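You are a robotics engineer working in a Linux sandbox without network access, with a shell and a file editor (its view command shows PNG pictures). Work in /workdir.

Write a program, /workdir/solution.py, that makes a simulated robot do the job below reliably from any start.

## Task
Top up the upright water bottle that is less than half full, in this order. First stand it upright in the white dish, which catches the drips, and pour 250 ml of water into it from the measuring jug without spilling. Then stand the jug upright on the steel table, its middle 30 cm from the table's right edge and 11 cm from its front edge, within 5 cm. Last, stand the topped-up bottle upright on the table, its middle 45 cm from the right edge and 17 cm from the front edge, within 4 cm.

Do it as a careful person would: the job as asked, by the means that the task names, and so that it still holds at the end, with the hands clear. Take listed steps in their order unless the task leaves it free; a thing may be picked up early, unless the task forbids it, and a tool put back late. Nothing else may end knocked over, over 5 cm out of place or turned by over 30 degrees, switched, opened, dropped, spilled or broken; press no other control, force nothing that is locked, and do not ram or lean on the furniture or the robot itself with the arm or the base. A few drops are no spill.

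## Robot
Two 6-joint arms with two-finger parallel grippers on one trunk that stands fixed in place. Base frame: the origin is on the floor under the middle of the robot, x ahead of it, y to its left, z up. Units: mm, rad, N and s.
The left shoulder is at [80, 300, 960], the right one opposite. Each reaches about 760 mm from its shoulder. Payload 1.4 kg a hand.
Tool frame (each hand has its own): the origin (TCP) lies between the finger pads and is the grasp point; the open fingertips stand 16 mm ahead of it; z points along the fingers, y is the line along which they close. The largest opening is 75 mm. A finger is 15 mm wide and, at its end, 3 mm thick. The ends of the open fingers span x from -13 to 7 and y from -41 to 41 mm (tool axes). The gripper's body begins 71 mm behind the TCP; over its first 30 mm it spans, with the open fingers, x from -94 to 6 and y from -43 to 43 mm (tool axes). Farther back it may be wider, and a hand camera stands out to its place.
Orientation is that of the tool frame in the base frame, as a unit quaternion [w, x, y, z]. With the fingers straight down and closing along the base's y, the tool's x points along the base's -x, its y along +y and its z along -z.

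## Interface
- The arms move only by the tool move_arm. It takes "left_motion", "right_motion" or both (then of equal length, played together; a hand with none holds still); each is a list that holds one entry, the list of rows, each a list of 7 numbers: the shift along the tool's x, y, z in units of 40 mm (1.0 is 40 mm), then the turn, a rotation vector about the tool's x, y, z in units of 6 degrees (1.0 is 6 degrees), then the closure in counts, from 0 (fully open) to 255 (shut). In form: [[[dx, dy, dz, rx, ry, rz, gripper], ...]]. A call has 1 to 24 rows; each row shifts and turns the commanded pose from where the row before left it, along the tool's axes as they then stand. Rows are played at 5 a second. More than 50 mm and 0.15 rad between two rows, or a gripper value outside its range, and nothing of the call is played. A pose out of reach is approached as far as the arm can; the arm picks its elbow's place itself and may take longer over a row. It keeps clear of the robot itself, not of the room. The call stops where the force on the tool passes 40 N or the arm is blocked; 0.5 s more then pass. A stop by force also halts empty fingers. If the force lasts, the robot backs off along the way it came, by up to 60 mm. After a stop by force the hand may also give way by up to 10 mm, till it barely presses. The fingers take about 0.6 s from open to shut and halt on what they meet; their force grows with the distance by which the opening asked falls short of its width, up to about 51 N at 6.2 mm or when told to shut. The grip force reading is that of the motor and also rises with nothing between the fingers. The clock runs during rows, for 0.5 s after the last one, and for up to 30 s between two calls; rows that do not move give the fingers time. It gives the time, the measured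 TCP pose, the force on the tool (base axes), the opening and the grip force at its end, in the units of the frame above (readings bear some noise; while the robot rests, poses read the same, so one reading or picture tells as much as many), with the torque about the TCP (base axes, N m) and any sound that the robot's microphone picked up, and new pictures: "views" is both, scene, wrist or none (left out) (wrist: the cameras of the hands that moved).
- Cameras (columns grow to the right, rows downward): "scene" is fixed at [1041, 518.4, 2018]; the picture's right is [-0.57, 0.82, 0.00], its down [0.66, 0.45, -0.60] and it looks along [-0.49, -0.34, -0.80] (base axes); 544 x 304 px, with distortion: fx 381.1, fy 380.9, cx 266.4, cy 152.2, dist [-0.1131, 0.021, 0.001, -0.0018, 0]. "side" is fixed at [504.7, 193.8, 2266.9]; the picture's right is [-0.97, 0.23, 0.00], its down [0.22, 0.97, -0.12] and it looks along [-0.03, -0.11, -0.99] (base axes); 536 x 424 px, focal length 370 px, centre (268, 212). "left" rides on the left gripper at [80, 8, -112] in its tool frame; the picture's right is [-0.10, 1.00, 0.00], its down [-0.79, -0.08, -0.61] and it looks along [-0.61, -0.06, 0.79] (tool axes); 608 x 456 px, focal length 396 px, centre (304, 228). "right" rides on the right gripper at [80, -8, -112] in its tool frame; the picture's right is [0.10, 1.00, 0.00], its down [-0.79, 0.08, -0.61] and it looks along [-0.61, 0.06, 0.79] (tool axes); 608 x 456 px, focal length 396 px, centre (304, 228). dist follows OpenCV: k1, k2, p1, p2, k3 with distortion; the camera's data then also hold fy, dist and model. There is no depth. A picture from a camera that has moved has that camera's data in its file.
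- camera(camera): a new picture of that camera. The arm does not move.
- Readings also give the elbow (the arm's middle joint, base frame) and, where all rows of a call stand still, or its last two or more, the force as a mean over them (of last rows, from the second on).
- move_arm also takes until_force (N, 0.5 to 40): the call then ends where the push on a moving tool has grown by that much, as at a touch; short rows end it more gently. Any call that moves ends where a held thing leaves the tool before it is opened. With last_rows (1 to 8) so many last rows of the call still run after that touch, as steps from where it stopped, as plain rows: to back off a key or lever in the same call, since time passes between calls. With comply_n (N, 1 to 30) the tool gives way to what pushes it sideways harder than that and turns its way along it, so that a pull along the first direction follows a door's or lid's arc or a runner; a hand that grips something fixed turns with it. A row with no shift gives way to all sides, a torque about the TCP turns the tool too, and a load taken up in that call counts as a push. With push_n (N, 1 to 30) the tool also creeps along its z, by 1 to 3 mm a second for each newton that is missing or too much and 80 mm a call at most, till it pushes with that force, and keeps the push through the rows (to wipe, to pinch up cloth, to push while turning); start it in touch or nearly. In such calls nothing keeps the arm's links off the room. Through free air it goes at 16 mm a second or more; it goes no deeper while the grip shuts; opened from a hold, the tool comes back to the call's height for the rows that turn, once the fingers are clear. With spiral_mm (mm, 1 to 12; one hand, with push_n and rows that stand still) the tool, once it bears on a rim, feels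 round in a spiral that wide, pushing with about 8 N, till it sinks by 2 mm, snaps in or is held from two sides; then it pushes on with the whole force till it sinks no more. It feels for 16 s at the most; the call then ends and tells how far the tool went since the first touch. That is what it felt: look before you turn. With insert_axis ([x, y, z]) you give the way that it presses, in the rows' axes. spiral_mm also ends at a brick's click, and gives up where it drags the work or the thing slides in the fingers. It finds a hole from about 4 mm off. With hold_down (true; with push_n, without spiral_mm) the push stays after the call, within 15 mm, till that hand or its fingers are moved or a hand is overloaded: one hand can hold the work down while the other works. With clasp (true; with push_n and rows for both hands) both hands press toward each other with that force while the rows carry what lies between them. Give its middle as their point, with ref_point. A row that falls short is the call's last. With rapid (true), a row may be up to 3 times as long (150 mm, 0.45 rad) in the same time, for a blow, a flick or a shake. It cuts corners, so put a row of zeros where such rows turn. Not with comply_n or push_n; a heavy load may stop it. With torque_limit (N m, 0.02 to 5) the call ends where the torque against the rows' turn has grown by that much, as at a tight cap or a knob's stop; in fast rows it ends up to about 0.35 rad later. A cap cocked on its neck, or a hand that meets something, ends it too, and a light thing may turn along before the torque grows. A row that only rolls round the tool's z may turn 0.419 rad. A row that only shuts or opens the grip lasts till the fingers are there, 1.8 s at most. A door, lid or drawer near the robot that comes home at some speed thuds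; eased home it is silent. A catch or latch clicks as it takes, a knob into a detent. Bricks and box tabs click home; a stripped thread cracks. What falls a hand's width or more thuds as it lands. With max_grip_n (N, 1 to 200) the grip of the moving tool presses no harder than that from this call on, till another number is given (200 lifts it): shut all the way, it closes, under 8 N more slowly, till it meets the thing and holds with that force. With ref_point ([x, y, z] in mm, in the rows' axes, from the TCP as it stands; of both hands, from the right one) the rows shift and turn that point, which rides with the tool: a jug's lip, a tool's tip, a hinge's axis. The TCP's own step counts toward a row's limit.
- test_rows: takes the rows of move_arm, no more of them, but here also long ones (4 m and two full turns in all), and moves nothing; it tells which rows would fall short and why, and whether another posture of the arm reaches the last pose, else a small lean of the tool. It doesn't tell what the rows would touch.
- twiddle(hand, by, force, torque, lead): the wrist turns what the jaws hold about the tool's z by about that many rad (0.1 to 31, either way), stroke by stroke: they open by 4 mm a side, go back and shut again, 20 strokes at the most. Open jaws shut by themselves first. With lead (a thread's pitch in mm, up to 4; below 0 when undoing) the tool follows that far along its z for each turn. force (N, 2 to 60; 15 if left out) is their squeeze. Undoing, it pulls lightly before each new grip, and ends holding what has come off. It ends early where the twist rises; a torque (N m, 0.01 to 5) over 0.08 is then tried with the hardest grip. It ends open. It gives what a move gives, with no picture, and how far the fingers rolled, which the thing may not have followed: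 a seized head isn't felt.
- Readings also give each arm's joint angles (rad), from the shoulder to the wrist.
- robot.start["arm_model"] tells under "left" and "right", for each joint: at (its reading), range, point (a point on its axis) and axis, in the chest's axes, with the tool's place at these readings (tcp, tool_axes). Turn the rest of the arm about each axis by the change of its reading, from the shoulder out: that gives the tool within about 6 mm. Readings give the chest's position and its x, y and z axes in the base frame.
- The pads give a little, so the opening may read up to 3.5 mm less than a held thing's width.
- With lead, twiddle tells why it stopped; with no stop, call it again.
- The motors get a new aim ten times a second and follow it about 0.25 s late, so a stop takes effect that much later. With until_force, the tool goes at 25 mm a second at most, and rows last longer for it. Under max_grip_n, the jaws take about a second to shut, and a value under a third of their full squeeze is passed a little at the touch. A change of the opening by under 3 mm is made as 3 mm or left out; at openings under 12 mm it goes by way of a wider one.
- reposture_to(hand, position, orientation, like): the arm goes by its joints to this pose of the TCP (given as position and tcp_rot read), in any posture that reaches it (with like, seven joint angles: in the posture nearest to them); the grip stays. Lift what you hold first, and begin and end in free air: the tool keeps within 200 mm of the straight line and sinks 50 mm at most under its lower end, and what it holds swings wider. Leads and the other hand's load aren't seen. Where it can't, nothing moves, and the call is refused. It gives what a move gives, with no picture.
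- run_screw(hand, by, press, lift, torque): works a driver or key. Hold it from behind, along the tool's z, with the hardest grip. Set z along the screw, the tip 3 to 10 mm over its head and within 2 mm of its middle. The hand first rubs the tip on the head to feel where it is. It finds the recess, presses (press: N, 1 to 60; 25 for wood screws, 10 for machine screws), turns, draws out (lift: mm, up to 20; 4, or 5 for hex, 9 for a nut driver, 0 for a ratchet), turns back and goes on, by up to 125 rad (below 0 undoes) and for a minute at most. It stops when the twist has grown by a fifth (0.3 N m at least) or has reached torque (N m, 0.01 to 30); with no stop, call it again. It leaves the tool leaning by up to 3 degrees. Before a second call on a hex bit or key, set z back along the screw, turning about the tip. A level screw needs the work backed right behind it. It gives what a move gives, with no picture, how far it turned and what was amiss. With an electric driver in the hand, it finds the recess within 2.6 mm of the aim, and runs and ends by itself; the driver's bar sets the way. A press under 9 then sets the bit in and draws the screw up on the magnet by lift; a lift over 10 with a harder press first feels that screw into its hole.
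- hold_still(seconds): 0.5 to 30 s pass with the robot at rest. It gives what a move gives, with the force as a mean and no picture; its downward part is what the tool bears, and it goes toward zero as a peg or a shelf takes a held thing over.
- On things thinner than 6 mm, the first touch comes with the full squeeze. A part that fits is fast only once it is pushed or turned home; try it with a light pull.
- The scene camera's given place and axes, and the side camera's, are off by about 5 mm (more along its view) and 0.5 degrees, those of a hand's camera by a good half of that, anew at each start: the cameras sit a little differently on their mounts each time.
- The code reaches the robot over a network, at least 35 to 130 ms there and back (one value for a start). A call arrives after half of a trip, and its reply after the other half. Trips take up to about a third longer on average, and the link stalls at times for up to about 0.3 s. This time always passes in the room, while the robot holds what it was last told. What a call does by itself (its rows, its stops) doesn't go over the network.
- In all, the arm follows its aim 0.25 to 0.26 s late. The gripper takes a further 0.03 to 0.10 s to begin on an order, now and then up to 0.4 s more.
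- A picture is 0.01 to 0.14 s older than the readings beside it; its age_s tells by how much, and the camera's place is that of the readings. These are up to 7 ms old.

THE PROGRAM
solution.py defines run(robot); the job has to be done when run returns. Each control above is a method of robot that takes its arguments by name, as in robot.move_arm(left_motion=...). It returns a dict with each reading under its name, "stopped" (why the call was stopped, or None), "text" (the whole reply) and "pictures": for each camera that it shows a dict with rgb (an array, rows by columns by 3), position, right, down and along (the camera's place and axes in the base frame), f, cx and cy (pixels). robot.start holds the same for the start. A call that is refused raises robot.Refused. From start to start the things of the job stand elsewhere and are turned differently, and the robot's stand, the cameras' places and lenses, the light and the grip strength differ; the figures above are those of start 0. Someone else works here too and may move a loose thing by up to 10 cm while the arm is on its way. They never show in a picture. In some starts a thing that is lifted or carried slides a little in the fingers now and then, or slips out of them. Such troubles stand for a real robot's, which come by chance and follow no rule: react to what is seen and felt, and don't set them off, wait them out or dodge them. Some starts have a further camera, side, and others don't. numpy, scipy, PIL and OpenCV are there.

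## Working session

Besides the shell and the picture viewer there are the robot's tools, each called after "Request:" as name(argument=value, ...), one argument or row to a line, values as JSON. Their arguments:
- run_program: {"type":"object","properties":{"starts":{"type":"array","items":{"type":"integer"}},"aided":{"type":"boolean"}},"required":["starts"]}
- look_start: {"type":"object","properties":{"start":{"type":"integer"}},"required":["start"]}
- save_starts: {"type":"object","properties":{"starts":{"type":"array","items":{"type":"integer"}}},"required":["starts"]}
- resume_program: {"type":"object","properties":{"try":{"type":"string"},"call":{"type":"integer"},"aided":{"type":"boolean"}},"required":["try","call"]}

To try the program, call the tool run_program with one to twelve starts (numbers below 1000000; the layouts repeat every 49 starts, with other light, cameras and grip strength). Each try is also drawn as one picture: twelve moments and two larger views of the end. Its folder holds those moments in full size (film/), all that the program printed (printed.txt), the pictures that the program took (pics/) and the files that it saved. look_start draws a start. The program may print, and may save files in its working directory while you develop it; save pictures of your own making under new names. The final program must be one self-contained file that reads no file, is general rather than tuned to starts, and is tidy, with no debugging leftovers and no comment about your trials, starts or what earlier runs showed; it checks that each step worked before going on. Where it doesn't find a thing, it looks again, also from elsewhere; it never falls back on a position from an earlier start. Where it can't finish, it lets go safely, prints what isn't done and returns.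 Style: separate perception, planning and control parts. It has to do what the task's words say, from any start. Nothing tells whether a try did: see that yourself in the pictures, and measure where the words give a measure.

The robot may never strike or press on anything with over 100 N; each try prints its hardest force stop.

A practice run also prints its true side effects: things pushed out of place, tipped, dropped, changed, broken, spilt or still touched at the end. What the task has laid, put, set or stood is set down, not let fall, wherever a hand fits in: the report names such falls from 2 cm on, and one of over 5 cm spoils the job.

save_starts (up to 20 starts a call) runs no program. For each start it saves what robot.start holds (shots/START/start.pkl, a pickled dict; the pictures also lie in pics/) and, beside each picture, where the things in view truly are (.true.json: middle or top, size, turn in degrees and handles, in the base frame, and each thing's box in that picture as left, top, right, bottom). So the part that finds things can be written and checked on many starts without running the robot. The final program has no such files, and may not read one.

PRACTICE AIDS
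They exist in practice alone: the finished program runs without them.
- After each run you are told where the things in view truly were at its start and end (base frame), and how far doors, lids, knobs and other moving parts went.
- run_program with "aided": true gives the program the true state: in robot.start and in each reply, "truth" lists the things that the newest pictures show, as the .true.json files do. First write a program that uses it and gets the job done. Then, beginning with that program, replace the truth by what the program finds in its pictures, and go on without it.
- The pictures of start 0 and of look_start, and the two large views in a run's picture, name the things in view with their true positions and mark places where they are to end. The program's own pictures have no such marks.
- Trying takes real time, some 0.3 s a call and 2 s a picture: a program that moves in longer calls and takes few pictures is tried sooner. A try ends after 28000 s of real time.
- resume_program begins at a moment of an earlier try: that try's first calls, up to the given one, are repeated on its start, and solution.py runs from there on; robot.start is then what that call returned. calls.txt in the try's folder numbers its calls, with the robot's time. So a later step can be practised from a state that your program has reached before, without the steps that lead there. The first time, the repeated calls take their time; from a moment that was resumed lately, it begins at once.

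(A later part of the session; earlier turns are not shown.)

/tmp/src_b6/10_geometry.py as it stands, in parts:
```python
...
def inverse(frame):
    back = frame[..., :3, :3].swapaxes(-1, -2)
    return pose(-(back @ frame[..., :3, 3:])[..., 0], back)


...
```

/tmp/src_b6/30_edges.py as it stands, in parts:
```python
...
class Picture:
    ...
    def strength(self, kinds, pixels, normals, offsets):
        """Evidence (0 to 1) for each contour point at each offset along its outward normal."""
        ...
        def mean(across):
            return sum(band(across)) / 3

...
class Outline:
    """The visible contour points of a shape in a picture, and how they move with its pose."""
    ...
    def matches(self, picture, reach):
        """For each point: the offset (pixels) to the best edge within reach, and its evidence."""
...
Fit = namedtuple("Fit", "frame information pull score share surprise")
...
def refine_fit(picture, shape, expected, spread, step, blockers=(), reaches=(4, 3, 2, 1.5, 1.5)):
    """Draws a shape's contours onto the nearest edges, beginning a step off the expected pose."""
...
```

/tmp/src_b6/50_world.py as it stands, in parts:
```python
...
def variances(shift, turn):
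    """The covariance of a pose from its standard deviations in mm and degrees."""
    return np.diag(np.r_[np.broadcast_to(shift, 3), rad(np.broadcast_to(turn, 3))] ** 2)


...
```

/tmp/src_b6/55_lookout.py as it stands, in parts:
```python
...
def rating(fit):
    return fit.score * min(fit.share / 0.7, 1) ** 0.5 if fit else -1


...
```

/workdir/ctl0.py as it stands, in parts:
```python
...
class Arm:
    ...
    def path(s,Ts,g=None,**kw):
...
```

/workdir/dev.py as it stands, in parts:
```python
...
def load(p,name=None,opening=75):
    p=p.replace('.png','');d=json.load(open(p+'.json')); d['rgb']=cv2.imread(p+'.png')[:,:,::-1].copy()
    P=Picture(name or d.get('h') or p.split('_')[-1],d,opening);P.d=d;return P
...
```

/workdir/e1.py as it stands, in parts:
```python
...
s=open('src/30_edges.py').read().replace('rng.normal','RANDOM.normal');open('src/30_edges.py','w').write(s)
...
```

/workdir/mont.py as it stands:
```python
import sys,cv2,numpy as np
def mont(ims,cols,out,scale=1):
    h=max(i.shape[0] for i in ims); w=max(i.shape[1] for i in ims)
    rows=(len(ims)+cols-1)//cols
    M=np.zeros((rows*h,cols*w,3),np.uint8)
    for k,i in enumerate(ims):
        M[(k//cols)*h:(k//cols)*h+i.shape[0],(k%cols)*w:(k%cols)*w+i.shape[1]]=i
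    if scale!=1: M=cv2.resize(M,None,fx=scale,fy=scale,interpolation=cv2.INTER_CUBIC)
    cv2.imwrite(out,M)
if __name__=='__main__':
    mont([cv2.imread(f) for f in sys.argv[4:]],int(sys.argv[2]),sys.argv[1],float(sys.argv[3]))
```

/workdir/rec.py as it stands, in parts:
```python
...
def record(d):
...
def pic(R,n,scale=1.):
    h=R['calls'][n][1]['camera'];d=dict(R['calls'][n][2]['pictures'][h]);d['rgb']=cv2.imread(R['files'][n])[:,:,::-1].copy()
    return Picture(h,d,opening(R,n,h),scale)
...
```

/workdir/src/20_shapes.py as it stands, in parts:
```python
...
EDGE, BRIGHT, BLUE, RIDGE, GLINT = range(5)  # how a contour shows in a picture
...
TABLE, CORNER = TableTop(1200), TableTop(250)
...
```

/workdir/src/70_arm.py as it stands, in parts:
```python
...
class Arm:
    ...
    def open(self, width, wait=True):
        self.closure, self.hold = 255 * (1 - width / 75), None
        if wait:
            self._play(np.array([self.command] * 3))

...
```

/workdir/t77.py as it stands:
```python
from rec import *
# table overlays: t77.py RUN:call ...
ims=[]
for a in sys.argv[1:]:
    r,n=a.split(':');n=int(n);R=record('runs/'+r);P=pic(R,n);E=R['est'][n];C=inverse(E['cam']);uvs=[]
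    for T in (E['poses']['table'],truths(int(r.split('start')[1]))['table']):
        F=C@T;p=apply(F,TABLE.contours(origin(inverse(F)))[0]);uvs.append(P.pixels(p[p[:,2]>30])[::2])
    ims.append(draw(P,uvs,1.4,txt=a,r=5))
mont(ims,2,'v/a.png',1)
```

View /workdir/v/a.png

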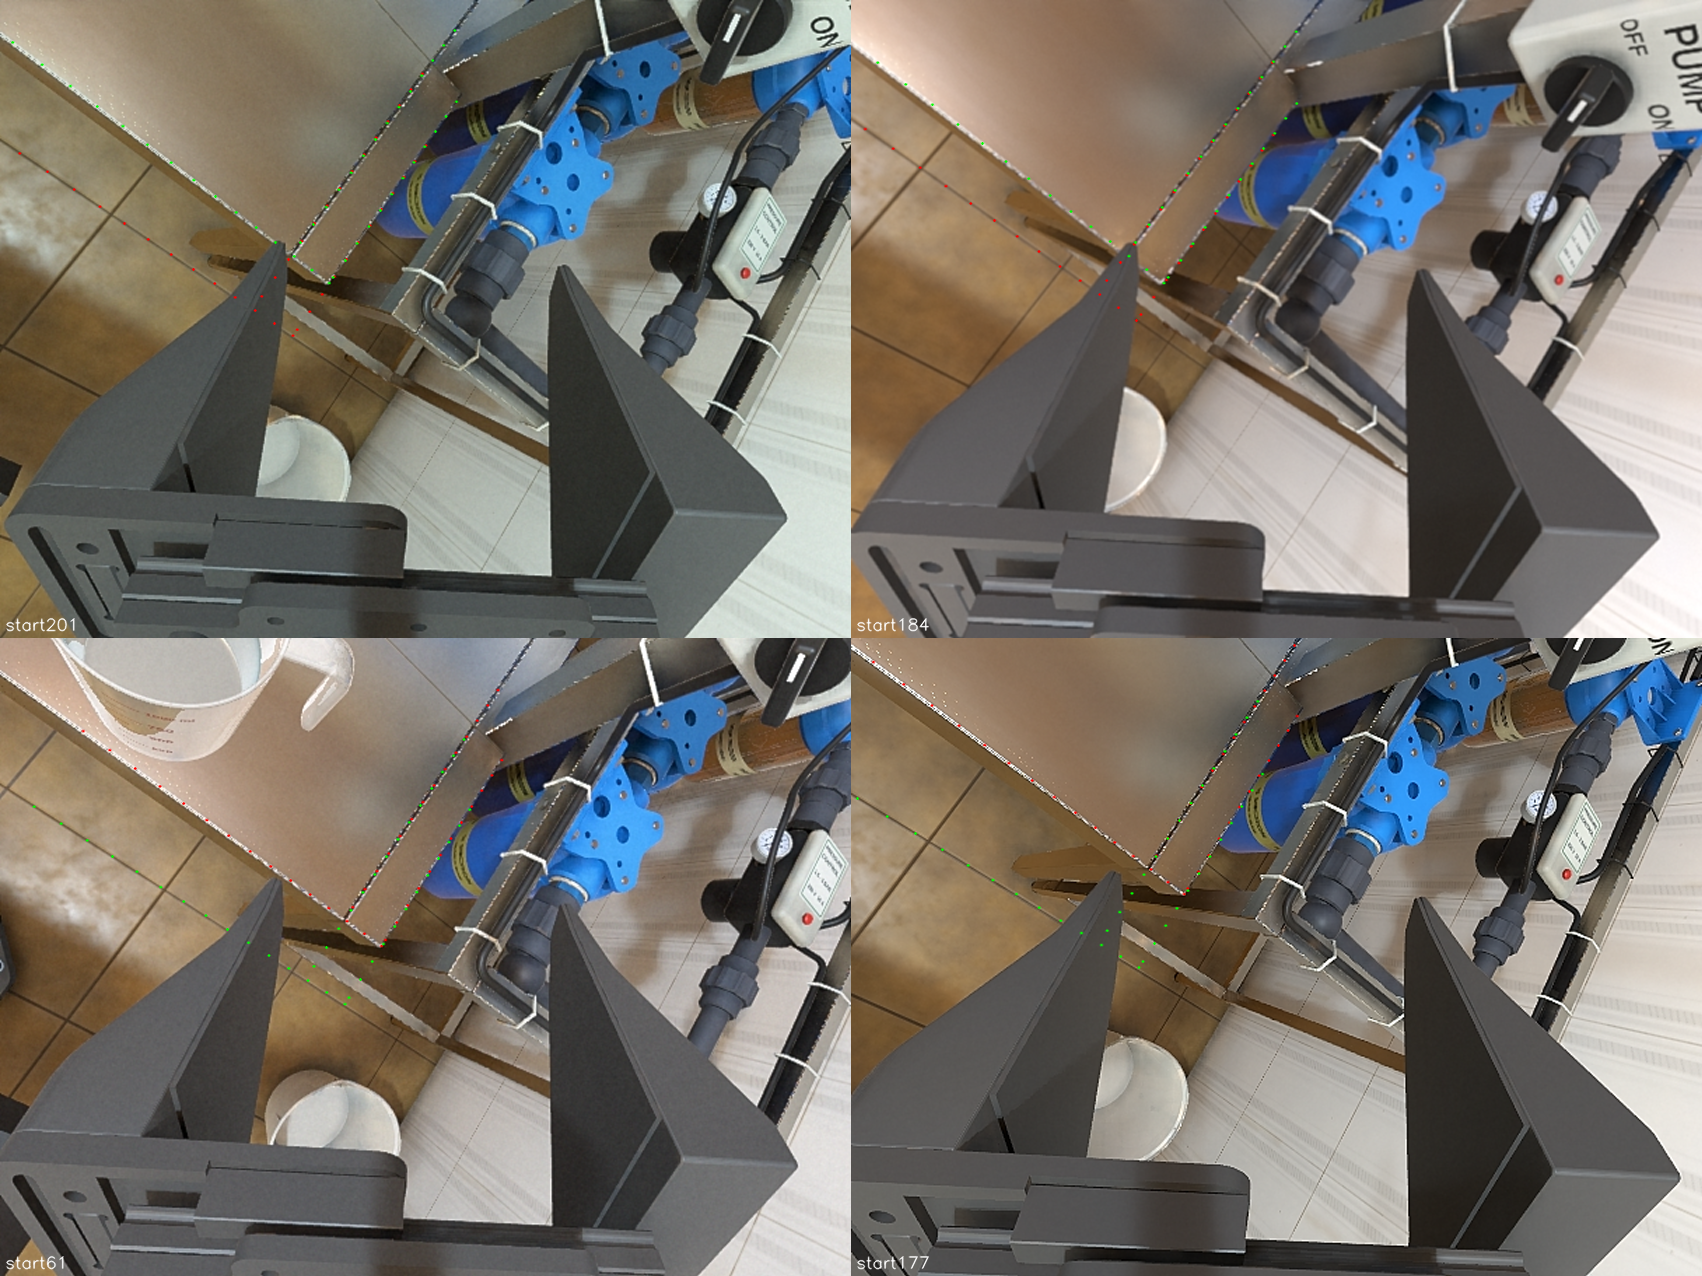

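```bash
cd /workdir && export OMP_NUM_THREADS=1 OPENBLAS_NUM_THREADS=1 && cat dev.py | head -60; cat > t80.py <<'E'
from rec import *
res={**pickle.load(open('/tmp/tab0.pkl','rb')),**pickle.load(open('/tmp/tab1.pkl','rb'))}
class Line(TableTop):
    def __init__(s,k,kind): s.lines=[(*CORNER.lines[k][:2],kind)]
def sc(P,frame,L):
    o=Outline(P,L,frame)
    if len(o.pixels)<3: return 0
    off,ev=o.matches(P,1.5);b=P.strength(o.kinds,o.pixels,o.normals,L.BESIDE)
    return np.mean(ev/(1+(off/.75)**2))-.7*b.mean()
for d in sorted(res):
    R=record(d);k,fs=res[d];P=pic(R,k)
    print(d[5:],' | '.join(f"{rating(Fit(*f)):.2f} F(g{sc(P,f[0],Line(0,GLINT)):.2f} r{sc(P,f[0],Line(0,RIDGE)):.2f} e{sc(P,f[0],Line(0,EDGE)):.2f}) S(g{sc(P,f[0],Line(1,GLINT)):.2f} r{sc(P,f[0],Line(1,RIDGE)):.2f}) E{sc(P,f[0],Line(2,EDGE)):.2f}" for f in fs[:2]),flush=True)
E
timeout 500 python3 t80.py
```

```text
import json,glob,pickle,os,sys,time
from mont import mont
for _f in sorted(glob.glob('/workdir/src/*.py')): exec(compile(open(_f).read(),_f,'exec'))
np.set_printoptions(precision=2,suppress=True,linewidth=170)
def load(p,name=None,opening=75):
    p=p.replace('.png','');d=json.load(open(p+'.json')); d['rgb']=cv2.imread(p+'.png')[:,:,::-1].copy()
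    P=Picture(name or d.get('h') or p.split('_')[-1],d,opening);P.d=d;return P
COL=[(0,0,255),(0,255,0),(0,255,255),(255,0,255),(255,255,0)]
def draw(P,uvs,s=1,crop=None,txt='',r=3):
    im=P.rgb[:,:,::-1].copy(); o=np.zeros(2)
    if crop is not None: im=im[crop[1]:crop[1]+crop[3],crop[0]:crop[0]+crop[2]]; o=np.array(crop[:2])
    im=cv2.resize(im,None,fx=s,fy=s,interpolation=cv2.INTER_CUBIC)
    for k,uv in enumerate(uvs):
        for u in uv:
            if np.all(np.abs(u)<5000): cv2.circle(im,tuple(int(x) for x in np.round(((u-o+.5)*s-.5)*4)),r,COL[k%5],-1,cv2.LINE_AA,2)
    cv2.putText(im,txt,(5,im.shape[0]-8),0,.55,(255,255,255),1,cv2.LINE_AA)
    return im
def truths(s):
    T={}
    for f in glob.glob(f'/workdir/shots/{s%49}/pics/*.true.json'):
        for th in json.load(open(f))['things']: T[th['name']]=th
    j=T['measuring jug'];y=rad(j['yaw']+180);c=np.array(j['centre'])+14.7*heading(y)
    if 'filling table apron' in T: a=np.array(T['filling table apron']['top'][:2])
    else: a=np.array(T['pump switch']['centre'][:2])+[-49,639]
    return dict(jug=standing((c[0],c[1],890),y),bottle=standing((*T['part-filled water bottle']["centre"][:2],890)),dish=standing((*T["dish"]["top"][:2],890)),table=standing((a[0]-110,a[1]-650,890)))
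def adj(T):
    R=T[:3,:3];p=T[:3,3];S=np.array([[0,-p[2],p[1]],[p[2],0,-p[0]],[-p[1],p[0],0]]);return np.block([[R,S@R],[np.zeros((3,3)),R]])
def plot(x,ys,lo,hi,txt='',marks=(),size=(400,190),cols=((0,0,255),(0,160,0),(255,0,0),(0,0,0),(200,0,200))):
    im=np.full((size[1],size[0],3),255,np.uint8);X=lambda v:(np.asarray(v)-x[0])/(x[-1]-x[0])*(size[0]-1);Y=lambda v:(hi-np.clip(v,lo,hi))/(hi-lo)*(size[1]-1)
    cv2.line(im,(0,int(Y(0))),(size[0],int(Y(0))),(180,180,180))
    for m in marks: cv2.line(im,(int(X(m)),0),(int(X(m)),size[1]),(0,200,220))
    for y,c in zip(ys,cols): cv2.polylines(im,[np.int32(np.c_[X(x),Y(y)])],False,c,1,cv2.LINE_AA)
    cv2.rectangle(im,(0,0),(size[0]-1,size[1]-1),(0,0,0));cv2.putText(im,txt,(5,15),0,.45,(0,0,0),1,cv2.LINE_AA);return im
019_start14 0.47 F(g0.55 r0.73 e0.06) S(g0.38 r0.51) E0.50 | 0.27 F(g0.01 r0.01 e-0.07) S(g0.34 r0.45) E0.47
019_start21 0.41 F(g0.47 r0.64 e-0.05) S(g0.29 r0.40) E0.46 | 0.34 F(g0.40 r-0.00 e0.06) S(g0.21 r-0.01) E0.41
019_start23 0.43 F(g0.61 r0.77 e0.10) S(g0.43 r0.20) E0.32 | 0.27 F(g0.04 r-0.01 e-0.08) S(g0.37 r0.00) E0.36
019_start28 0.52 F(g0.61 r0.78 e0.16) S(g0.51 r0.42) E0.43 | 0.36 F(g0.61 r0.80 e0.16) S(g-0.00 r0.00) E0.56
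019_start35 0.57 F(g0.67 r0.82 e0.08) S(g0.49 r0.61) E0.56 | 0.41 F(g0.68 r0.84 e0.07) S(g0.01 r0.02) E0.47
019_start5 0.52 F(g0.53 r0.70 e0.01) S(g0.53 r0.67) E0.50 | 0.25 F(g0.01 r-0.00 e0.00) S(g0.56 r-0.01) E0.17
019_start50 0.50 F(g0.64 r0.78 e0.08) S(g0.53 r-0.01) E0.47 | 0.39 F(g0.68 r0.83 e0.07) S(g-0.01 r-0.00) E0.62
019_start6 0.34 F(g0.40 r0.53 e0.15) S(g0.48 r-0.03) E0.34 | 0.33 F(g0.57 r0.76 e0.09) S(g0.01 r-0.00) E0.64
020_start11 0.44 F(g0.59 r0.75 e0.08) S(g0.35 r0.48) E0.35 | 0.33 F(g0.60 r0.78 e0.11) S(g-0.00 r-0.00) E0.43
020_start19 0.46 F(g0.60 r0.77 e0.15) S(g0.40 r0.25) E0.39 | 0.36 F(g0.50 r-0.00 e0.12) S(g0.31 r0.00) E0.29
020_start24 0.53 F(g0.60 r0.77 e0.10) S(g0.56 r-0.00) E0.44 | 0.40 F(g0.45 r-0.01 e0.16) S(g0.42 r0.01) E0.35
020_start25 0.56 F(g0.66 r0.81 e0.06) S(g0.46 r0.61) E0.56 | 0.47 F(g0.68 r0.84 e0.06) S(g0.01 r0.00) E0.67
020_start36 0.50 F(g0.67 r0.81 e0.08) S(g0.62 r-0.01) E0.17 | 0.46 F(g0.71 r0.85 e0.05) S(g0.00 r0.01) E0.61
020_start38 0.46 F(g0.54 r0.72 e0.07) S(g0.39 r0.50) E0.44 | 0.32 F(g0.55 r0.74 e0.10) S(g0.01 r-0.00) E0.45
020_start55 0.63 F(g0.78 r0.90 e0.06) S(g0.63 r-0.01) E0.49 | 0.49 F(g0.17 r-0.00 e-0.14) S(g0.62 r-0.01) E0.56
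020_start9 0.56 F(g0.42 r0.47 e0.05) S(g0.65 r-0.00) E0.51 | 0.48 F(g0.46 r-0.01 e0.21) S(g0.50 r0.01) E0.47
021_start49 0.47 F(g0.59 r0.73 e0.11) S(g0.47 r0.03) E0.36 | 0.34 F(g0.57 r0.71 e0.12) S(g0.00 r-0.00) E0.53
021_start51 0.50 F(g0.58 r0.73 e0.14) S(g0.51 r0.02) E0.43 | 0.32 F(g0.11 r0.02 e0.05) S(g0.45 r-0.01) E0.38
021_start52 0.56 F(g0.73 r0.84 e0.17) S(g0.56 r-0.00) E0.40 | 0.42 F(g0.75 r0.88 e0.17) S(g-0.00 r0.00) E0.50
021_start53 0.49 F(g0.61 r0.76 e0.13) S(g0.42 r0.54) E0.43 | 0.37 F(g0.64 r0.79 e0.08) S(g-0.00 r0.00) E0.49
021_start56 0.43 F(g0.64 r0.78 e0.07) S(g0.36 r0.46) E0.33 | 0.41 F(g0.64 r0.80 e0.09) S(g0.00 r0.00) E0.59
021_start57 0.47 F(g0.61 r0.75 e0.18) S(g0.52 r0.03) E0.28 | 0.38 F(g0.67 r0.82 e0.15) S(g0.01 r-0.00) E0.57
021_start59 0.54 F(g0.24 r0.33 e0.27) S(g0.69 r0.00) E0.49 | 0.51 F(g0.05 r0.06 e-0.25) S(g0.64 r0.01) E0.50
021_start61 0.52 F(g0.49 r0.69 e0.04) S(g0.60 r-0.01) E0.47 | 0.46 F(g0.44 r0.06 e0.24) S(g0.49 r-0.01) E0.44
022_start111 0.44 F(g0.58 r0.76 e0.06) S(g0.34 r0.43) E0.38 | 0.32 F(g0.61 r0.79 e0.08) S(g0.00 r0.01) E0.41
022_start113 0.52 F(g0.66 r0.78 e0.16) S(g0.44 r0.56) E0.47 | 0.36 F(g0.56 r-0.01 e0.13) S(g0.27 r0.03) E0.27
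022_start114 0.54 F(g0.62 r0.78 e0.06) S(g0.50 r0.64) E0.51 | 0.43 F(g0.63 r0.81 e0.06) S(g0.00 r0.01) E0.66
022_start115 0.54 F(g0.69 r0.82 e0.11) S(g0.63 r0.00) E0.31 | 0.44 F(g0.73 r0.85 e0.10) S(g-0.00 r0.01) E0.69
022_start116 0.45 F(g0.59 r0.75 e0.09) S(g0.40 r0.53) E0.39 | 0.36 F(g0.61 r0.79 e0.11) S(g0.00 r0.00) E0.49
022_start118 0.46 F(g0.61 r0.75 e0.08) S(g0.34 r0.44) E0.41 | 0.43 F(g0.65 r0.80 e0.05) S(g0.00 r0.00) E0.59
022_start120 0.49 F(g0.65 r0.79 e0.13) S(g0.54 r0.02) E0.31 | 0.37 F(g0.67 r0.82 e0.15) S(g0.00 r0.00) E0.52
022_start124 0.48 F(g0.63 r0.78 e0.12) S(g0.42 r0.03) E0.41 | 0.35 F(g0.31 r0.19 e0.25) S(g0.38 r-0.00) E0.34
023_start174 0.48 F(g0.62 r0.75 e0.11) S(g0.44 r0.58) E0.41 | 0.43 F(g0.60 r0.75 e0.14) S(g0.01 r-0.00) E0.64
023_start176 0.49 F(g0.59 r0.73 e0.16) S(g0.45 r0.58) E0.42 | 0.45 F(g0.60 r0.74 e0.17) S(g0.00 r-0.00) E0.71
023_start177 0.53 F(g0.67 r0.82 e0.13) S(g0.62 r0.00) E0.31 | 0.47 F(g0.36 r0.10 e0.35) S(g0.64 r-0.01) E0.40
023_start178 0.50 F(g0.65 r0.78 e0.14) S(g0.49 r0.19) E0.37 | 0.42 F(g0.63 r0.77 e0.15) S(g-0.00 r0.00) E0.57
023_start179 0.44 F(g0.60 r0.74 e0.01) S(g0.33 r0.44) E0.39 | 0.38 F(g0.61 r0.76 e0.01) S(g-0.00 r0.00) E0.55
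023_start180 0.43 F(g0.53 r0.70 e0.07) S(g0.39 r0.52) E0.38 | 0.27 F(g0.54 r0.74 e0.09) S(g0.00 r-0.00) E0.34
023_start181 0.50 F(g0.42 r0.62 e-0.05) S(g0.52 r0.68) E0.53 | 0.47 F(g0.35 r0.10 e0.28) S(g0.60 r-0.02) E0.45
023_start184 0.51 F(g0.45 r-0.02 e0.11) S(g0.50 r-0.01) E0.57 | 0.42 F(g0.24 r0.44 e-0.00) S(g0.47 r-0.02) E0.51
024_start201 0.53 F(g0.45 r0.00 e0.23) S(g0.63 r-0.02) E0.49 | 0.48 F(g0.44 r0.61 e-0.03) S(g0.55 r-0.02) E0.43
024_start210 0.52 F(g0.66 r0.79 e0.11) S(g0.51 r0.02) E0.37 | 0.44 F(g0.68 r0.82 e0.10) S(g0.00 r-0.00) E0.68
024_start214 0.54 F(g0.67 r0.80 e0.08) S(g0.46 r0.60) E0.47 | 0.42 F(g0.67 r0.82 e0.05) S(g0.01 r0.01) E0.58
024_start219 0.56 F(g0.68 r0.85 e0.05) S(g0.65 r-0.01) E0.37 | 0.43 F(g0.69 r0.86 e0.06) S(g0.00 r0.00) E0.67
024_start224 0.39 F(g0.55 r0.75 e0.06) S(g0.32 r0.43) E0.29 | 0.29 F(g0.57 r0.78 e0.08) S(g0.00 r-0.00) E0.38
024_start225 0.56 F(g0.63 r0.78 e0.09) S(g0.51 r0.62) E0.51 | 0.46 F(g0.62 r0.78 e0.11) S(g0.00 r0.00) E0.68
024_start228 0.56 F(g0.69 r0.82 e0.10) S(g0.59 r-0.01) E0.37 | 0.49 F(g0.70 r0.85 e0.10) S(g0.00 r0.01) E0.73
024_start231 0.45 F(g0.61 r0.77 e0.08) S(g0.42 r0.32) E0.34 | 0.37 F(g0.62 r0.80 e0.10) S(g-0.00 r0.00) E0.51
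```

```bash
cd /workdir && export OMP_NUM_THREADS=1 OPENBLAS_NUM_THREADS=1 && cat > t81.py <<'E'
from rec import *
class Line(TableTop):
    def __init__(s,k,kind): s.lines=[(*TABLE.lines[k][:2],kind)]
sp=variances(1.5,0.3)
out=[]
for d in sorted(glob.glob('runs/02[0-4]_start*'))[int(sys.argv[1])::2]:
    if not os.path.exists(d+'/rec.pkl') or d.endswith(('201','176','181','184')): continue
    R=record(d);row=[]
    for n,E in R['est'].items():
        if 'look' not in E['where'].split('<')[0] or 'table' not in E['poses'] or '_look' in E['where'].split('<')[0]: continue
        P=pic(R,n);F=inverse(E['cam'])@E['poses']['table']
        g,r=(refine_fit(P,Line(0,k),F,sp,np.zeros(6)) for k in (GLINT,RIDGE))
        if g and r and g.share>0.1: row.append((n,E['hand'][0],g.score,r.score,g.share));out.append((d,n,g.score,r.score,g.share))
    print(d[5:],' '.join(f'{n}{h}:{g:.2f}/{r:.2f}' for n,h,g,r,s in row if r<0.35 ),len(row),flush=True)
pickle.dump(out,open(f'/tmp/t81_{sys.argv[1]}.pkl','wb'))
E
(timeout 550 python3 t81.py 0 > /tmp/a0.txt 2>&1 & timeout 550 python3 t81.py 1 > /tmp/a1.txt 2>&1; wait); cat /tmp/a0.txt /tmp/a1.txt | cut -c1-260
```

```text
020_start11 12l:0.22/0.35 29l:0.05/0.05 55l:-0.01/0.09 58l:-0.01/0.07 67l:0.03/0.13 70l:0.07/0.08 73l:0.05/0.09 84l:0.06/0.12 87l:0.18/0.24 99l:0.13/0.16 223l:0.02/0.08 226l:0.03/0.07 236l:0.09/0.12 244l:0.01/0.08 252l:0.03/0.11 254r:0.14/0.22 256l:0.13/0.22 3
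020_start24 15r:0.04/0.09 18r:0.04/0.09 24r:0.03/0.07 27r:0.04/0.10 29r:0.24/0.32 38l:-0.02/0.01 41l:0.02/0.05 51l:0.02/0.04 54l:0.08/0.17 57l:0.07/0.14 69l:0.05/0.11 72l:0.65/0.23 82l:0.66/0.19 235l:0.05/0.11 238l:0.08/0.12 249l:0.03/0.05 258l:0.03/0.08 266l:
020_start36 15r:0.02/0.06 18r:0.01/0.04 25r:0.03/0.04 27r:0.03/0.04 30r:0.05/0.05 33r:0.10/0.16 36r:0.11/0.17 42r:0.13/0.21 45r:0.20/0.06 47r:0.12/0.14 53r:0.11/0.14 213l:0.02/-0.01 216l:0.04/0.00 226l:0.03/-0.00 232l:0.03/0.00 240l:0.06/0.04 243r:0.21/0.30 24
020_start55 8r:0.03/0.08 12l:0.10/0.14 15r:-0.00/-0.02 18r:0.04/0.06 25r:0.03/0.04 27r:0.02/0.04 30r:0.05/0.08 33r:0.05/0.10 36r:0.04/0.08 43r:0.04/0.08 46r:0.09/0.10 52r:0.02/0.11 55l:-0.01/0.03 58l:-0.00/0.01 68l:-0.00/0.01 71l:-0.01/0.01 74l:0.00/0.03 83l:-
021_start49 36l:0.05/0.12 39l:0.20/0.33 49l:0.05/0.13 51l:0.24/0.30 54l:0.19/0.27 89l:0.15/0.27 188l:0.00/0.03 191l:0.01/0.02 201l:-0.01/0.06 208l:0.00/0.02 216l:-0.00/0.03 218r:0.11/0.18 27
021_start52 15r:0.05/0.06 18r:0.03/0.01 25r:0.15/0.04 27r:0.15/0.01 30r:0.25/0.03 33r:0.20/0.05 36r:0.23/0.08 42r:0.22/0.07 45r:0.23/0.08 51r:0.22/0.07 87l:0.17/0.13 90l:0.10/0.11 119l:0.12/0.23 235l:0.01/0.03 238l:0.03/0.04 250l:0.03/0.03 259l:0.01/0.04 267l:
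021_start56 16r:0.20/0.25 19r:0.21/0.25 26r:0.20/0.26 30r:0.20/0.27 33r:0.20/0.26 36r:0.23/0.27 39r:0.03/0.06 42r:0.02/0.05 53l:0.09/0.21 55r:0.02/0.05 58r:0.02/0.06 69l:0.07/0.22 71r:0.02/0.05 74r:0.03/0.06 81r:0.01/0.04 84r:0.01/0.03 267r:-0.01/-0.01 270r:0.
021_start59 8r:0.12/0.21 12l:0.16/0.29 15r:0.01/0.04 18r:0.01/0.04 24r:0.01/0.05 27r:0.10/0.12 33r:0.09/0.16 179l:0.11/0.17 182l:0.10/0.20 193l:0.19/0.23 200l:0.01/0.07 208l:0.01/0.08 212l:0.41/0.06 21
022_start111 12l:0.58/0.30 14l:0.20/0.09 17l:0.12/0.18 24l:0.02/0.07 27l:0.05/0.07 30l:0.09/0.10 33r:0.32/-0.03 36r:0.31/-0.02 44r:0.31/0.05 46r:0.28/-0.02 52r:0.29/-0.01 55l:0.02/0.05 58l:0.01/-0.00 69l:0.01/0.05 72l:0.02/0.03 75l:0.01/0.10 85l:0.05/0.02 105l
022_start114 12l:0.08/0.23 15r:0.07/0.09 18r:0.04/0.03 26r:0.02/0.02 30r:0.02/0.04 34r:0.03/0.03 37r:0.01/0.01 40r:-0.01/0.05 43r:0.09/0.05 50r:0.09/0.02 53r:0.08/-0.00 59r:0.10/-0.01 109l:0.10/0.23 223l:0.00/-0.01 226l:0.02/-0.01 236l:0.01/-0.00 242l:-0.00/-0
022_start116 52l:0.14/0.25 55l:0.17/0.26 81l:0.18/0.33 210l:0.07/0.15 213l:0.04/0.13 226l:0.01/0.08 228l:-0.00/0.06 231l:0.02/0.09 241l:0.01/0.09 248l:0.02/0.07 256l:0.03/0.08 258r:0.13/0.25 29
022_start120 86l:0.21/0.33 212l:0.06/0.06 215l:0.05/0.07 225l:0.08/0.06 233l:0.04/0.04 241l:0.03/0.05 243r:0.15/0.33 245l:0.26/0.20 27
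023_start174 12l:0.03/0.08 15r:0.11/0.15 18r:0.11/0.14 25r:0.12/0.13 27r:0.10/0.13 30r:0.10/0.14 33r:0.00/0.02 36r:0.02/0.01 42r:-0.00/0.01 45r:-0.01/-0.00 47r:0.01/0.15 53r:0.01/0.16 85l:0.13/0.22 97l:0.11/0.20 219l:0.01/0.07 222l:-0.02/0.05 232l:0.02/0.06 23
023_start177 65l:0.20/0.33 179l:0.05/0.05 182l:0.04/0.07 192l:0.07/0.09 199l:0.01/0.04 207l:0.01/0.05 211l:0.07/0.12 24
023_start179 16r:0.20/0.05 19r:0.23/0.04 25r:0.20/0.01 28r:0.18/0.02 30r:0.00/0.00 33r:0.02/-0.01 36r:0.02/-0.00 43r:0.01/-0.01 47r:0.02/-0.00 49r:0.00/-0.05 55r:0.01/-0.05 58l:0.05/0.08 61l:0.06/0.08 67r:0.45/0.24 79r:-0.02/-0.00 22
024_start214 16r:0.01/0.05 19r:0.07/0.13 25r:0.00/0.04 28r:-0.01/0.03 30r:0.02/0.10 36r:0.06/0.08 55l:0.23/0.30 77l:0.22/0.31 91l:0.13/0.25 123r:0.08/0.02 280l:0.02/0.07 283l:0.01/0.06 295l:0.01/0.07 297l:0.02/0.07 300l:0.03/0.07 310l:0.01/0.06 317l:0.07/0.05 
024_start224 12l:0.21/0.34 15l:0.18/0.26 18l:0.21/0.29 25l:0.19/0.28 27l:0.18/0.26 30l:0.21/0.28 41l:-0.01/0.05 43r:-0.02/0.02 46r:0.06/0.11 49r:0.05/0.11 55r:0.05/0.11 58r:0.02/0.06 64r:0.01/0.05 67l:0.16/0.25 70l:0.18/0.27 80l:0.13/0.19 82l:0.06/0.12 85l:0.2
024_start228 34r:0.11/-0.01 37r:0.10/-0.00 44r:0.09/-0.01 48r:0.12/-0.01 54r:0.10/-0.01 57l:-0.00/0.02 60l:-0.01/0.02 70l:-0.01/-0.00 103l:0.17/0.32 216l:0.06/0.10 219l:0.02/0.07 229l:0.05/0.12 237l:-0.01/0.06 245l:0.01/0.09 249l:0.20/0.27 32
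020_start19 35r:0.14/0.23 38r:0.06/0.18 45r:0.08/0.15 47r:0.11/0.21 53r:0.12/0.23 70l:0.24/0.32 75l:0.23/0.32 111l:0.14/0.23 248l:0.06/0.09 251l:0.04/0.12 261l:0.04/0.14 267l:0.04/0.15 275l:0.10/0.21 278r:0.10/0.13 281r:0.11/0.14 287r:0.08/0.14 291r:0.09/0.14 
020_start25 15r:0.10/0.14 18r:0.14/0.20 24r:0.13/0.18 28r:0.13/0.18 31r:0.10/0.12 34r:0.14/0.19 37r:0.07/0.16 43r:0.07/0.13 46r:0.06/0.12 52r:0.08/0.15 272l:0.16/0.32 24
020_start38 12l:0.08/0.18 23l:0.20/0.32 27l:0.17/0.32 30l:0.16/0.31 36r:0.01/0.05 39r:0.16/0.03 45r:-0.02/0.02 48r:-0.01/0.03 50r:0.06/0.11 56r:0.06/0.11 59l:0.18/0.23 62l:0.21/0.29 74l:0.23/0.34 78l:0.10/0.17 94l:0.07/0.07 287r:-0.01/0.02 30
020_start9 15r:0.03/0.07 18r:0.04/0.10 32r:0.01/0.05 35r:-0.01/0.07 42r:-0.01/0.07 45r:0.13/0.27 51r:0.12/0.19 54l:-0.01/0.06 57l:0.03/0.07 67l:0.09/0.13 69l:0.12/0.22 72l:0.14/0.18 87l:0.16/0.26 90l:0.27/0.35 108l:0.48/0.20 217l:0.01/-0.03 220l:0.03/-0.01 236
021_start51 35l:0.01/0.04 38l:0.01/0.03 47l:0.00/0.03 210l:0.07/0.11 213l:0.05/0.09 223l:0.06/0.11 230l:0.06/0.12 238l:0.07/0.11 240r:0.12/0.24 26
021_start53 12l:0.17/0.29 16r:0.01/0.02 19r:-0.02/0.03 30l:0.02/0.06 32r:-0.02/0.02 35r:-0.00/0.04 41r:-0.00/0.05 45r:-0.01/0.05 51r:-0.02/0.03 54l:0.04/0.09 57l:0.09/0.15 68l:0.04/0.12 71l:0.16/0.25 74l:0.17/0.27 85l:0.14/0.25 99l:0.12/0.25 198l:0.04/0.06 201
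021_start57 15r:0.03/0.08 18r:0.04/0.07 24r:0.01/0.07 28r:0.05/0.08 34r:0.02/0.07 37l:0.03/0.07 40l:0.05/0.08 49l:0.03/0.06 52l:0.03/0.09 55l:0.07/0.11 65l:0.07/0.11 219l:0.03/0.09 222l:0.03/0.07 233l:0.05/0.05 241l:0.04/0.09 249l:0.03/0.09 251r:0.34/0.33 253l
021_start61 12l:0.17/0.27 15l:0.18/0.24 18l:0.20/0.28 28l:0.18/0.25 32l:0.17/0.26 36l:0.17/0.25 39l:0.20/0.29 42r:-0.01/-0.01 45r:0.01/-0.01 51r:0.01/-0.00 55r:-0.01/-0.00 61r:-0.01/-0.00 103l:0.07/0.15 258r:0.38/0.32 29
022_start113 29l:0.07/0.15 103l:0.20/0.34 214l:0.08/0.05 217l:0.07/0.08 230l:0.04/0.05 232l:0.04/0.06 235l:0.05/0.05 245l:0.03/0.03 254l:0.03/0.04 262l:0.03/0.05 266l:0.31/0.19 34
022_start115 18r:0.21/0.31 25r:0.22/0.31 27r:0.23/0.30 30r:0.24/0.34 33r:0.05/0.07 36r:0.11/0.07 42r:0.08/0.06 45r:0.03/0.07 51r:0.03/0.07 94l:0.51/0.18 210l:0.05/0.13 213l:0.04/0.11 223l:0.05/0.12 230l:0.05/0.12 238l:0.06/0.12 240r:0.14/0.22 242l:0.14/0.23 30
022_start118 12l:0.51/0.25 29l:0.04/0.08 212l:0.07/0.07 215l:0.07/0.07 226l:0.09/0.09 234l:0.05/0.07 242l:0.04/0.07 246l:0.31/0.20 31
022_start124 37l:0.00/0.01 40l:0.00/0.01 49l:0.00/0.01 52l:0.01/0.02 55l:0.02/0.03 68l:0.03/0.06 70l:0.03/0.06 73l:0.02/0.05 86l:0.04/0.05 102l:0.11/0.20 222r:0.03/0.04 225r:0.06/0.02 235r:0.01/-0.00 242r:0.02/-0.01 258r:0.13/0.23 25
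023_start178 12l:0.06/0.20 39l:0.26/0.35 52l:0.23/0.34 55l:0.16/0.30 91l:0.14/0.26 214l:-0.01/0.03 217l:0.01/0.04 227l:-0.01/0.03 234l:-0.02/0.02 242l:0.01/0.05 244r:0.36/-0.07 246l:0.07/0.12 28
023_start180 12l:0.08/0.09 36l:0.19/0.29 54l:0.24/0.33 66l:0.19/0.30 181l:0.09/0.15 184l:0.08/0.14 194l:0.09/0.18 201l:0.01/0.07 209l:0.01/0.06 211r:0.19/0.11 213l:0.24/0.34 26
024_start210 12l:0.09/0.24 16r:0.03/0.05 19r:0.02/0.02 25r:0.02/0.02 28r:0.11/0.17 30r:0.17/0.06 36r:0.14/0.03 74l:0.64/0.28 88l:0.69/-0.09 200l:0.02/0.08 203l:0.03/0.08 213l:0.03/0.07 221l:0.02/0.05 229l:0.02/0.09 28
024_start219 8r:0.14/0.19 17r:0.15/0.28 20r:0.14/0.25 25r:0.13/0.19 28r:0.13/0.18 31r:0.01/0.04 34r:0.01/0.04 41r:0.00/0.03 44r:0.01/0.04 50r:0.03/0.04 53l:0.18/0.29 70l:0.25/0.34 81l:0.16/0.28 197l:0.08/0.13 200l:0.11/0.18 210l:0.05/0.06 219l:0.04/0.05 227l:0
024_start225 57l:0.19/0.27 73l:0.12/0.21 189l:0.04/0.05 192l:0.02/0.06 202l:0.07/0.04 209l:-0.02/0.02 217l:0.00/0.03 219r:0.10/0.17 221l:0.01/0.04 24
024_start231 12l:0.13/0.22 36l:0.03/0.07 39l:0.03/0.08 51l:0.06/0.13 54l:0.05/0.10 69l:0.05/0.09 189l:0.02/0.00 192l:0.02/0.00 204l:0.04/0.04 213l:0.01/0.04 221l:-0.00/0.04 225l:0.31/0.01 23
```

```bash
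cd /workdir && export OMP_NUM_THREADS=1 OPENBLAS_NUM_THREADS=1 && cat > t82.py <<'E'
import pickle,glob,re,collections,numpy as np
out=pickle.load(open('/tmp/t81_0.pkl','rb'))+pickle.load(open('/tmp/t81_1.pkl','rb'))
by=collections.defaultdict(dict)
for d,n,g,r,s in out: by[d][n]=(g,r,s)
for d in sorted(by):
    acc=[(int(l.split()[0]),float(l.split('fit table')[1].split()[0]),float(l.split('su')[-1])) for l in open(d+'/log.txt') if 'fit table' in l]
    sus=[f"{n}:{sc:.2f} su{su} g/r {by[d].get(n,(0,0))[0]:.2f}/{by[d].get(n,(0,0))[1]:.2f}" for n,sc,su in acc[1:] if su>2.3 or by[d].get(n,(0,1))[1]<0.1]
    print(d[5:],'acc',len(acc),'G',sum(g>.26 for g,r,s in by[d].values()),'R',sum(r>.35 for g,r,s in by[d].values()),sus)
E
python3 t82.py
```

```text
020_start11 acc 17 G 13 R 13 []
020_start19 acc 21 G 13 R 17 ['287:0.37 su2.4 g/r 0.08/0.14']
020_start24 acc 16 G 11 R 10 ['41:0.29 su1.0 g/r 0.02/0.05', '72:0.58 su2.8 g/r 0.65/0.23']
020_start25 acc 22 G 13 R 13 []
020_start36 acc 16 G 12 R 12 ['45:0.39 su4.1 g/r 0.20/0.06', '87:0.39 su3.1 g/r 0.46/0.36']
020_start38 acc 15 G 11 R 14 ['94:0.32 su0.4 g/r 0.07/0.07']
020_start55 acc 13 G 6 R 7 []
020_start9 acc 11 G 11 R 9 ['108:0.31 su4.3 g/r 0.48/0.20']
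021_start49 acc 13 G 13 R 15 []
021_start51 acc 21 G 16 R 17 ['35:0.33 su0.5 g/r 0.01/0.04']
021_start52 acc 16 G 15 R 16 ['18:0.60 su4.1 g/r 0.03/0.01', '25:0.63 su2.4 g/r 0.15/0.04', '27:0.64 su1.8 g/r 0.15/0.01', '30:0.60 su1.5 g/r 0.25/0.03', '36:0.32 su0.9 g/r 0.23/0.08', '211:0.39 su2.7 g/r 0.47/0.65', '225:0.48 su2.5 g/r 0.39/0.50']
021_start53 acc 13 G 9 R 9 ['54:0.32 su0.7 g/r 0.04/0.09']
021_start56 acc 23 G 12 R 14 []
021_start57 acc 15 G 12 R 12 ['37:0.31 su0.5 g/r 0.03/0.07', '251:0.34 su2.7 g/r 0.34/0.33']
021_start59 acc 11 G 9 R 8 ['212:0.54 su1.1 g/r 0.41/0.06']
021_start61 acc 18 G 16 R 15 ['258:0.37 su2.4 g/r 0.38/0.32']
022_start111 acc 20 G 18 R 11 ['12:0.48 su2.8 g/r 0.58/0.30', '14:0.27 su1.1 g/r 0.20/0.09', '33:0.31 su2.3 g/r 0.32/-0.03', '36:0.30 su0.9 g/r 0.31/-0.02', '44:0.31 su0.6 g/r 0.31/0.05', '46:0.26 su0.8 g/r 0.28/-0.02', '52:0.29 su0.7 g/r 0.29/-0.01']
022_start113 acc 26 G 24 R 23 ['12:0.32 su2.4 g/r 0.29/0.42']
022_start114 acc 15 G 12 R 13 []
022_start115 acc 17 G 13 R 13 []
022_start116 acc 15 G 15 R 17 []
022_start118 acc 20 G 23 R 23 ['12:0.32 su3.5 g/r 0.51/0.25']
022_start120 acc 14 G 18 R 19 []
022_start124 acc 17 G 9 R 10 []
023_start174 acc 11 G 7 R 7 []
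023_start177 acc 20 G 15 R 17 []
023_start178 acc 14 G 16 R 16 ['244:0.35 su2.8 g/r 0.36/-0.07']
023_start179 acc 12 G 6 R 7 ['16:0.31 su3.0 g/r 0.20/0.05', '19:0.31 su0.5 g/r 0.23/0.04', '25:0.31 su0.1 g/r 0.20/0.01', '28:0.32 su0.1 g/r 0.18/0.02', '67:0.43 su3.6 g/r 0.45/0.24', '81:0.37 su2.7 g/r 0.02/0.53']
023_start180 acc 16 G 15 R 15 []
024_start210 acc 17 G 16 R 14 ['30:0.27 su1.8 g/r 0.17/0.06', '36:0.27 su1.0 g/r 0.14/0.03', '74:0.42 su3.4 g/r 0.64/0.28', '88:0.53 su1.8 g/r 0.69/-0.09']
024_start214 acc 19 G 17 R 17 ['327:0.29 su3.6 g/r 0.30/0.31']
024_start219 acc 20 G 16 R 9 ['230:0.50 su3.0 g/r 0.31/0.11', '240:0.48 su1.8 g/r 0.32/-0.00', '242:0.48 su1.5 g/r 0.32/-0.00', '244:0.49 su1.3 g/r 0.31/-0.01', '247:0.49 su1.3 g/r 0.34/-0.00', '251:0.33 su0.7 g/r 0.31/0.06']
024_start224 acc 13 G 8 R 8 ['261:0.30 su3.6 g/r 0.30/0.32']
024_start225 acc 17 G 14 R 15 []
024_start228 acc 19 G 17 R 17 []
024_start231 acc 14 G 12 R 11 ['225:0.44 su1.0 g/r 0.31/0.01']
```

```bash
cd /workdir && export OMP_NUM_THREADS=1 OPENBLAS_NUM_THREADS=1 && timeout 200 python3 t77.py 021_start52:18 020_start36:45 020_start9:108 022_start111:12 024_start210:74 024_start219:230 && cp v/a.png v/b.png
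```

```text
(no output)
```

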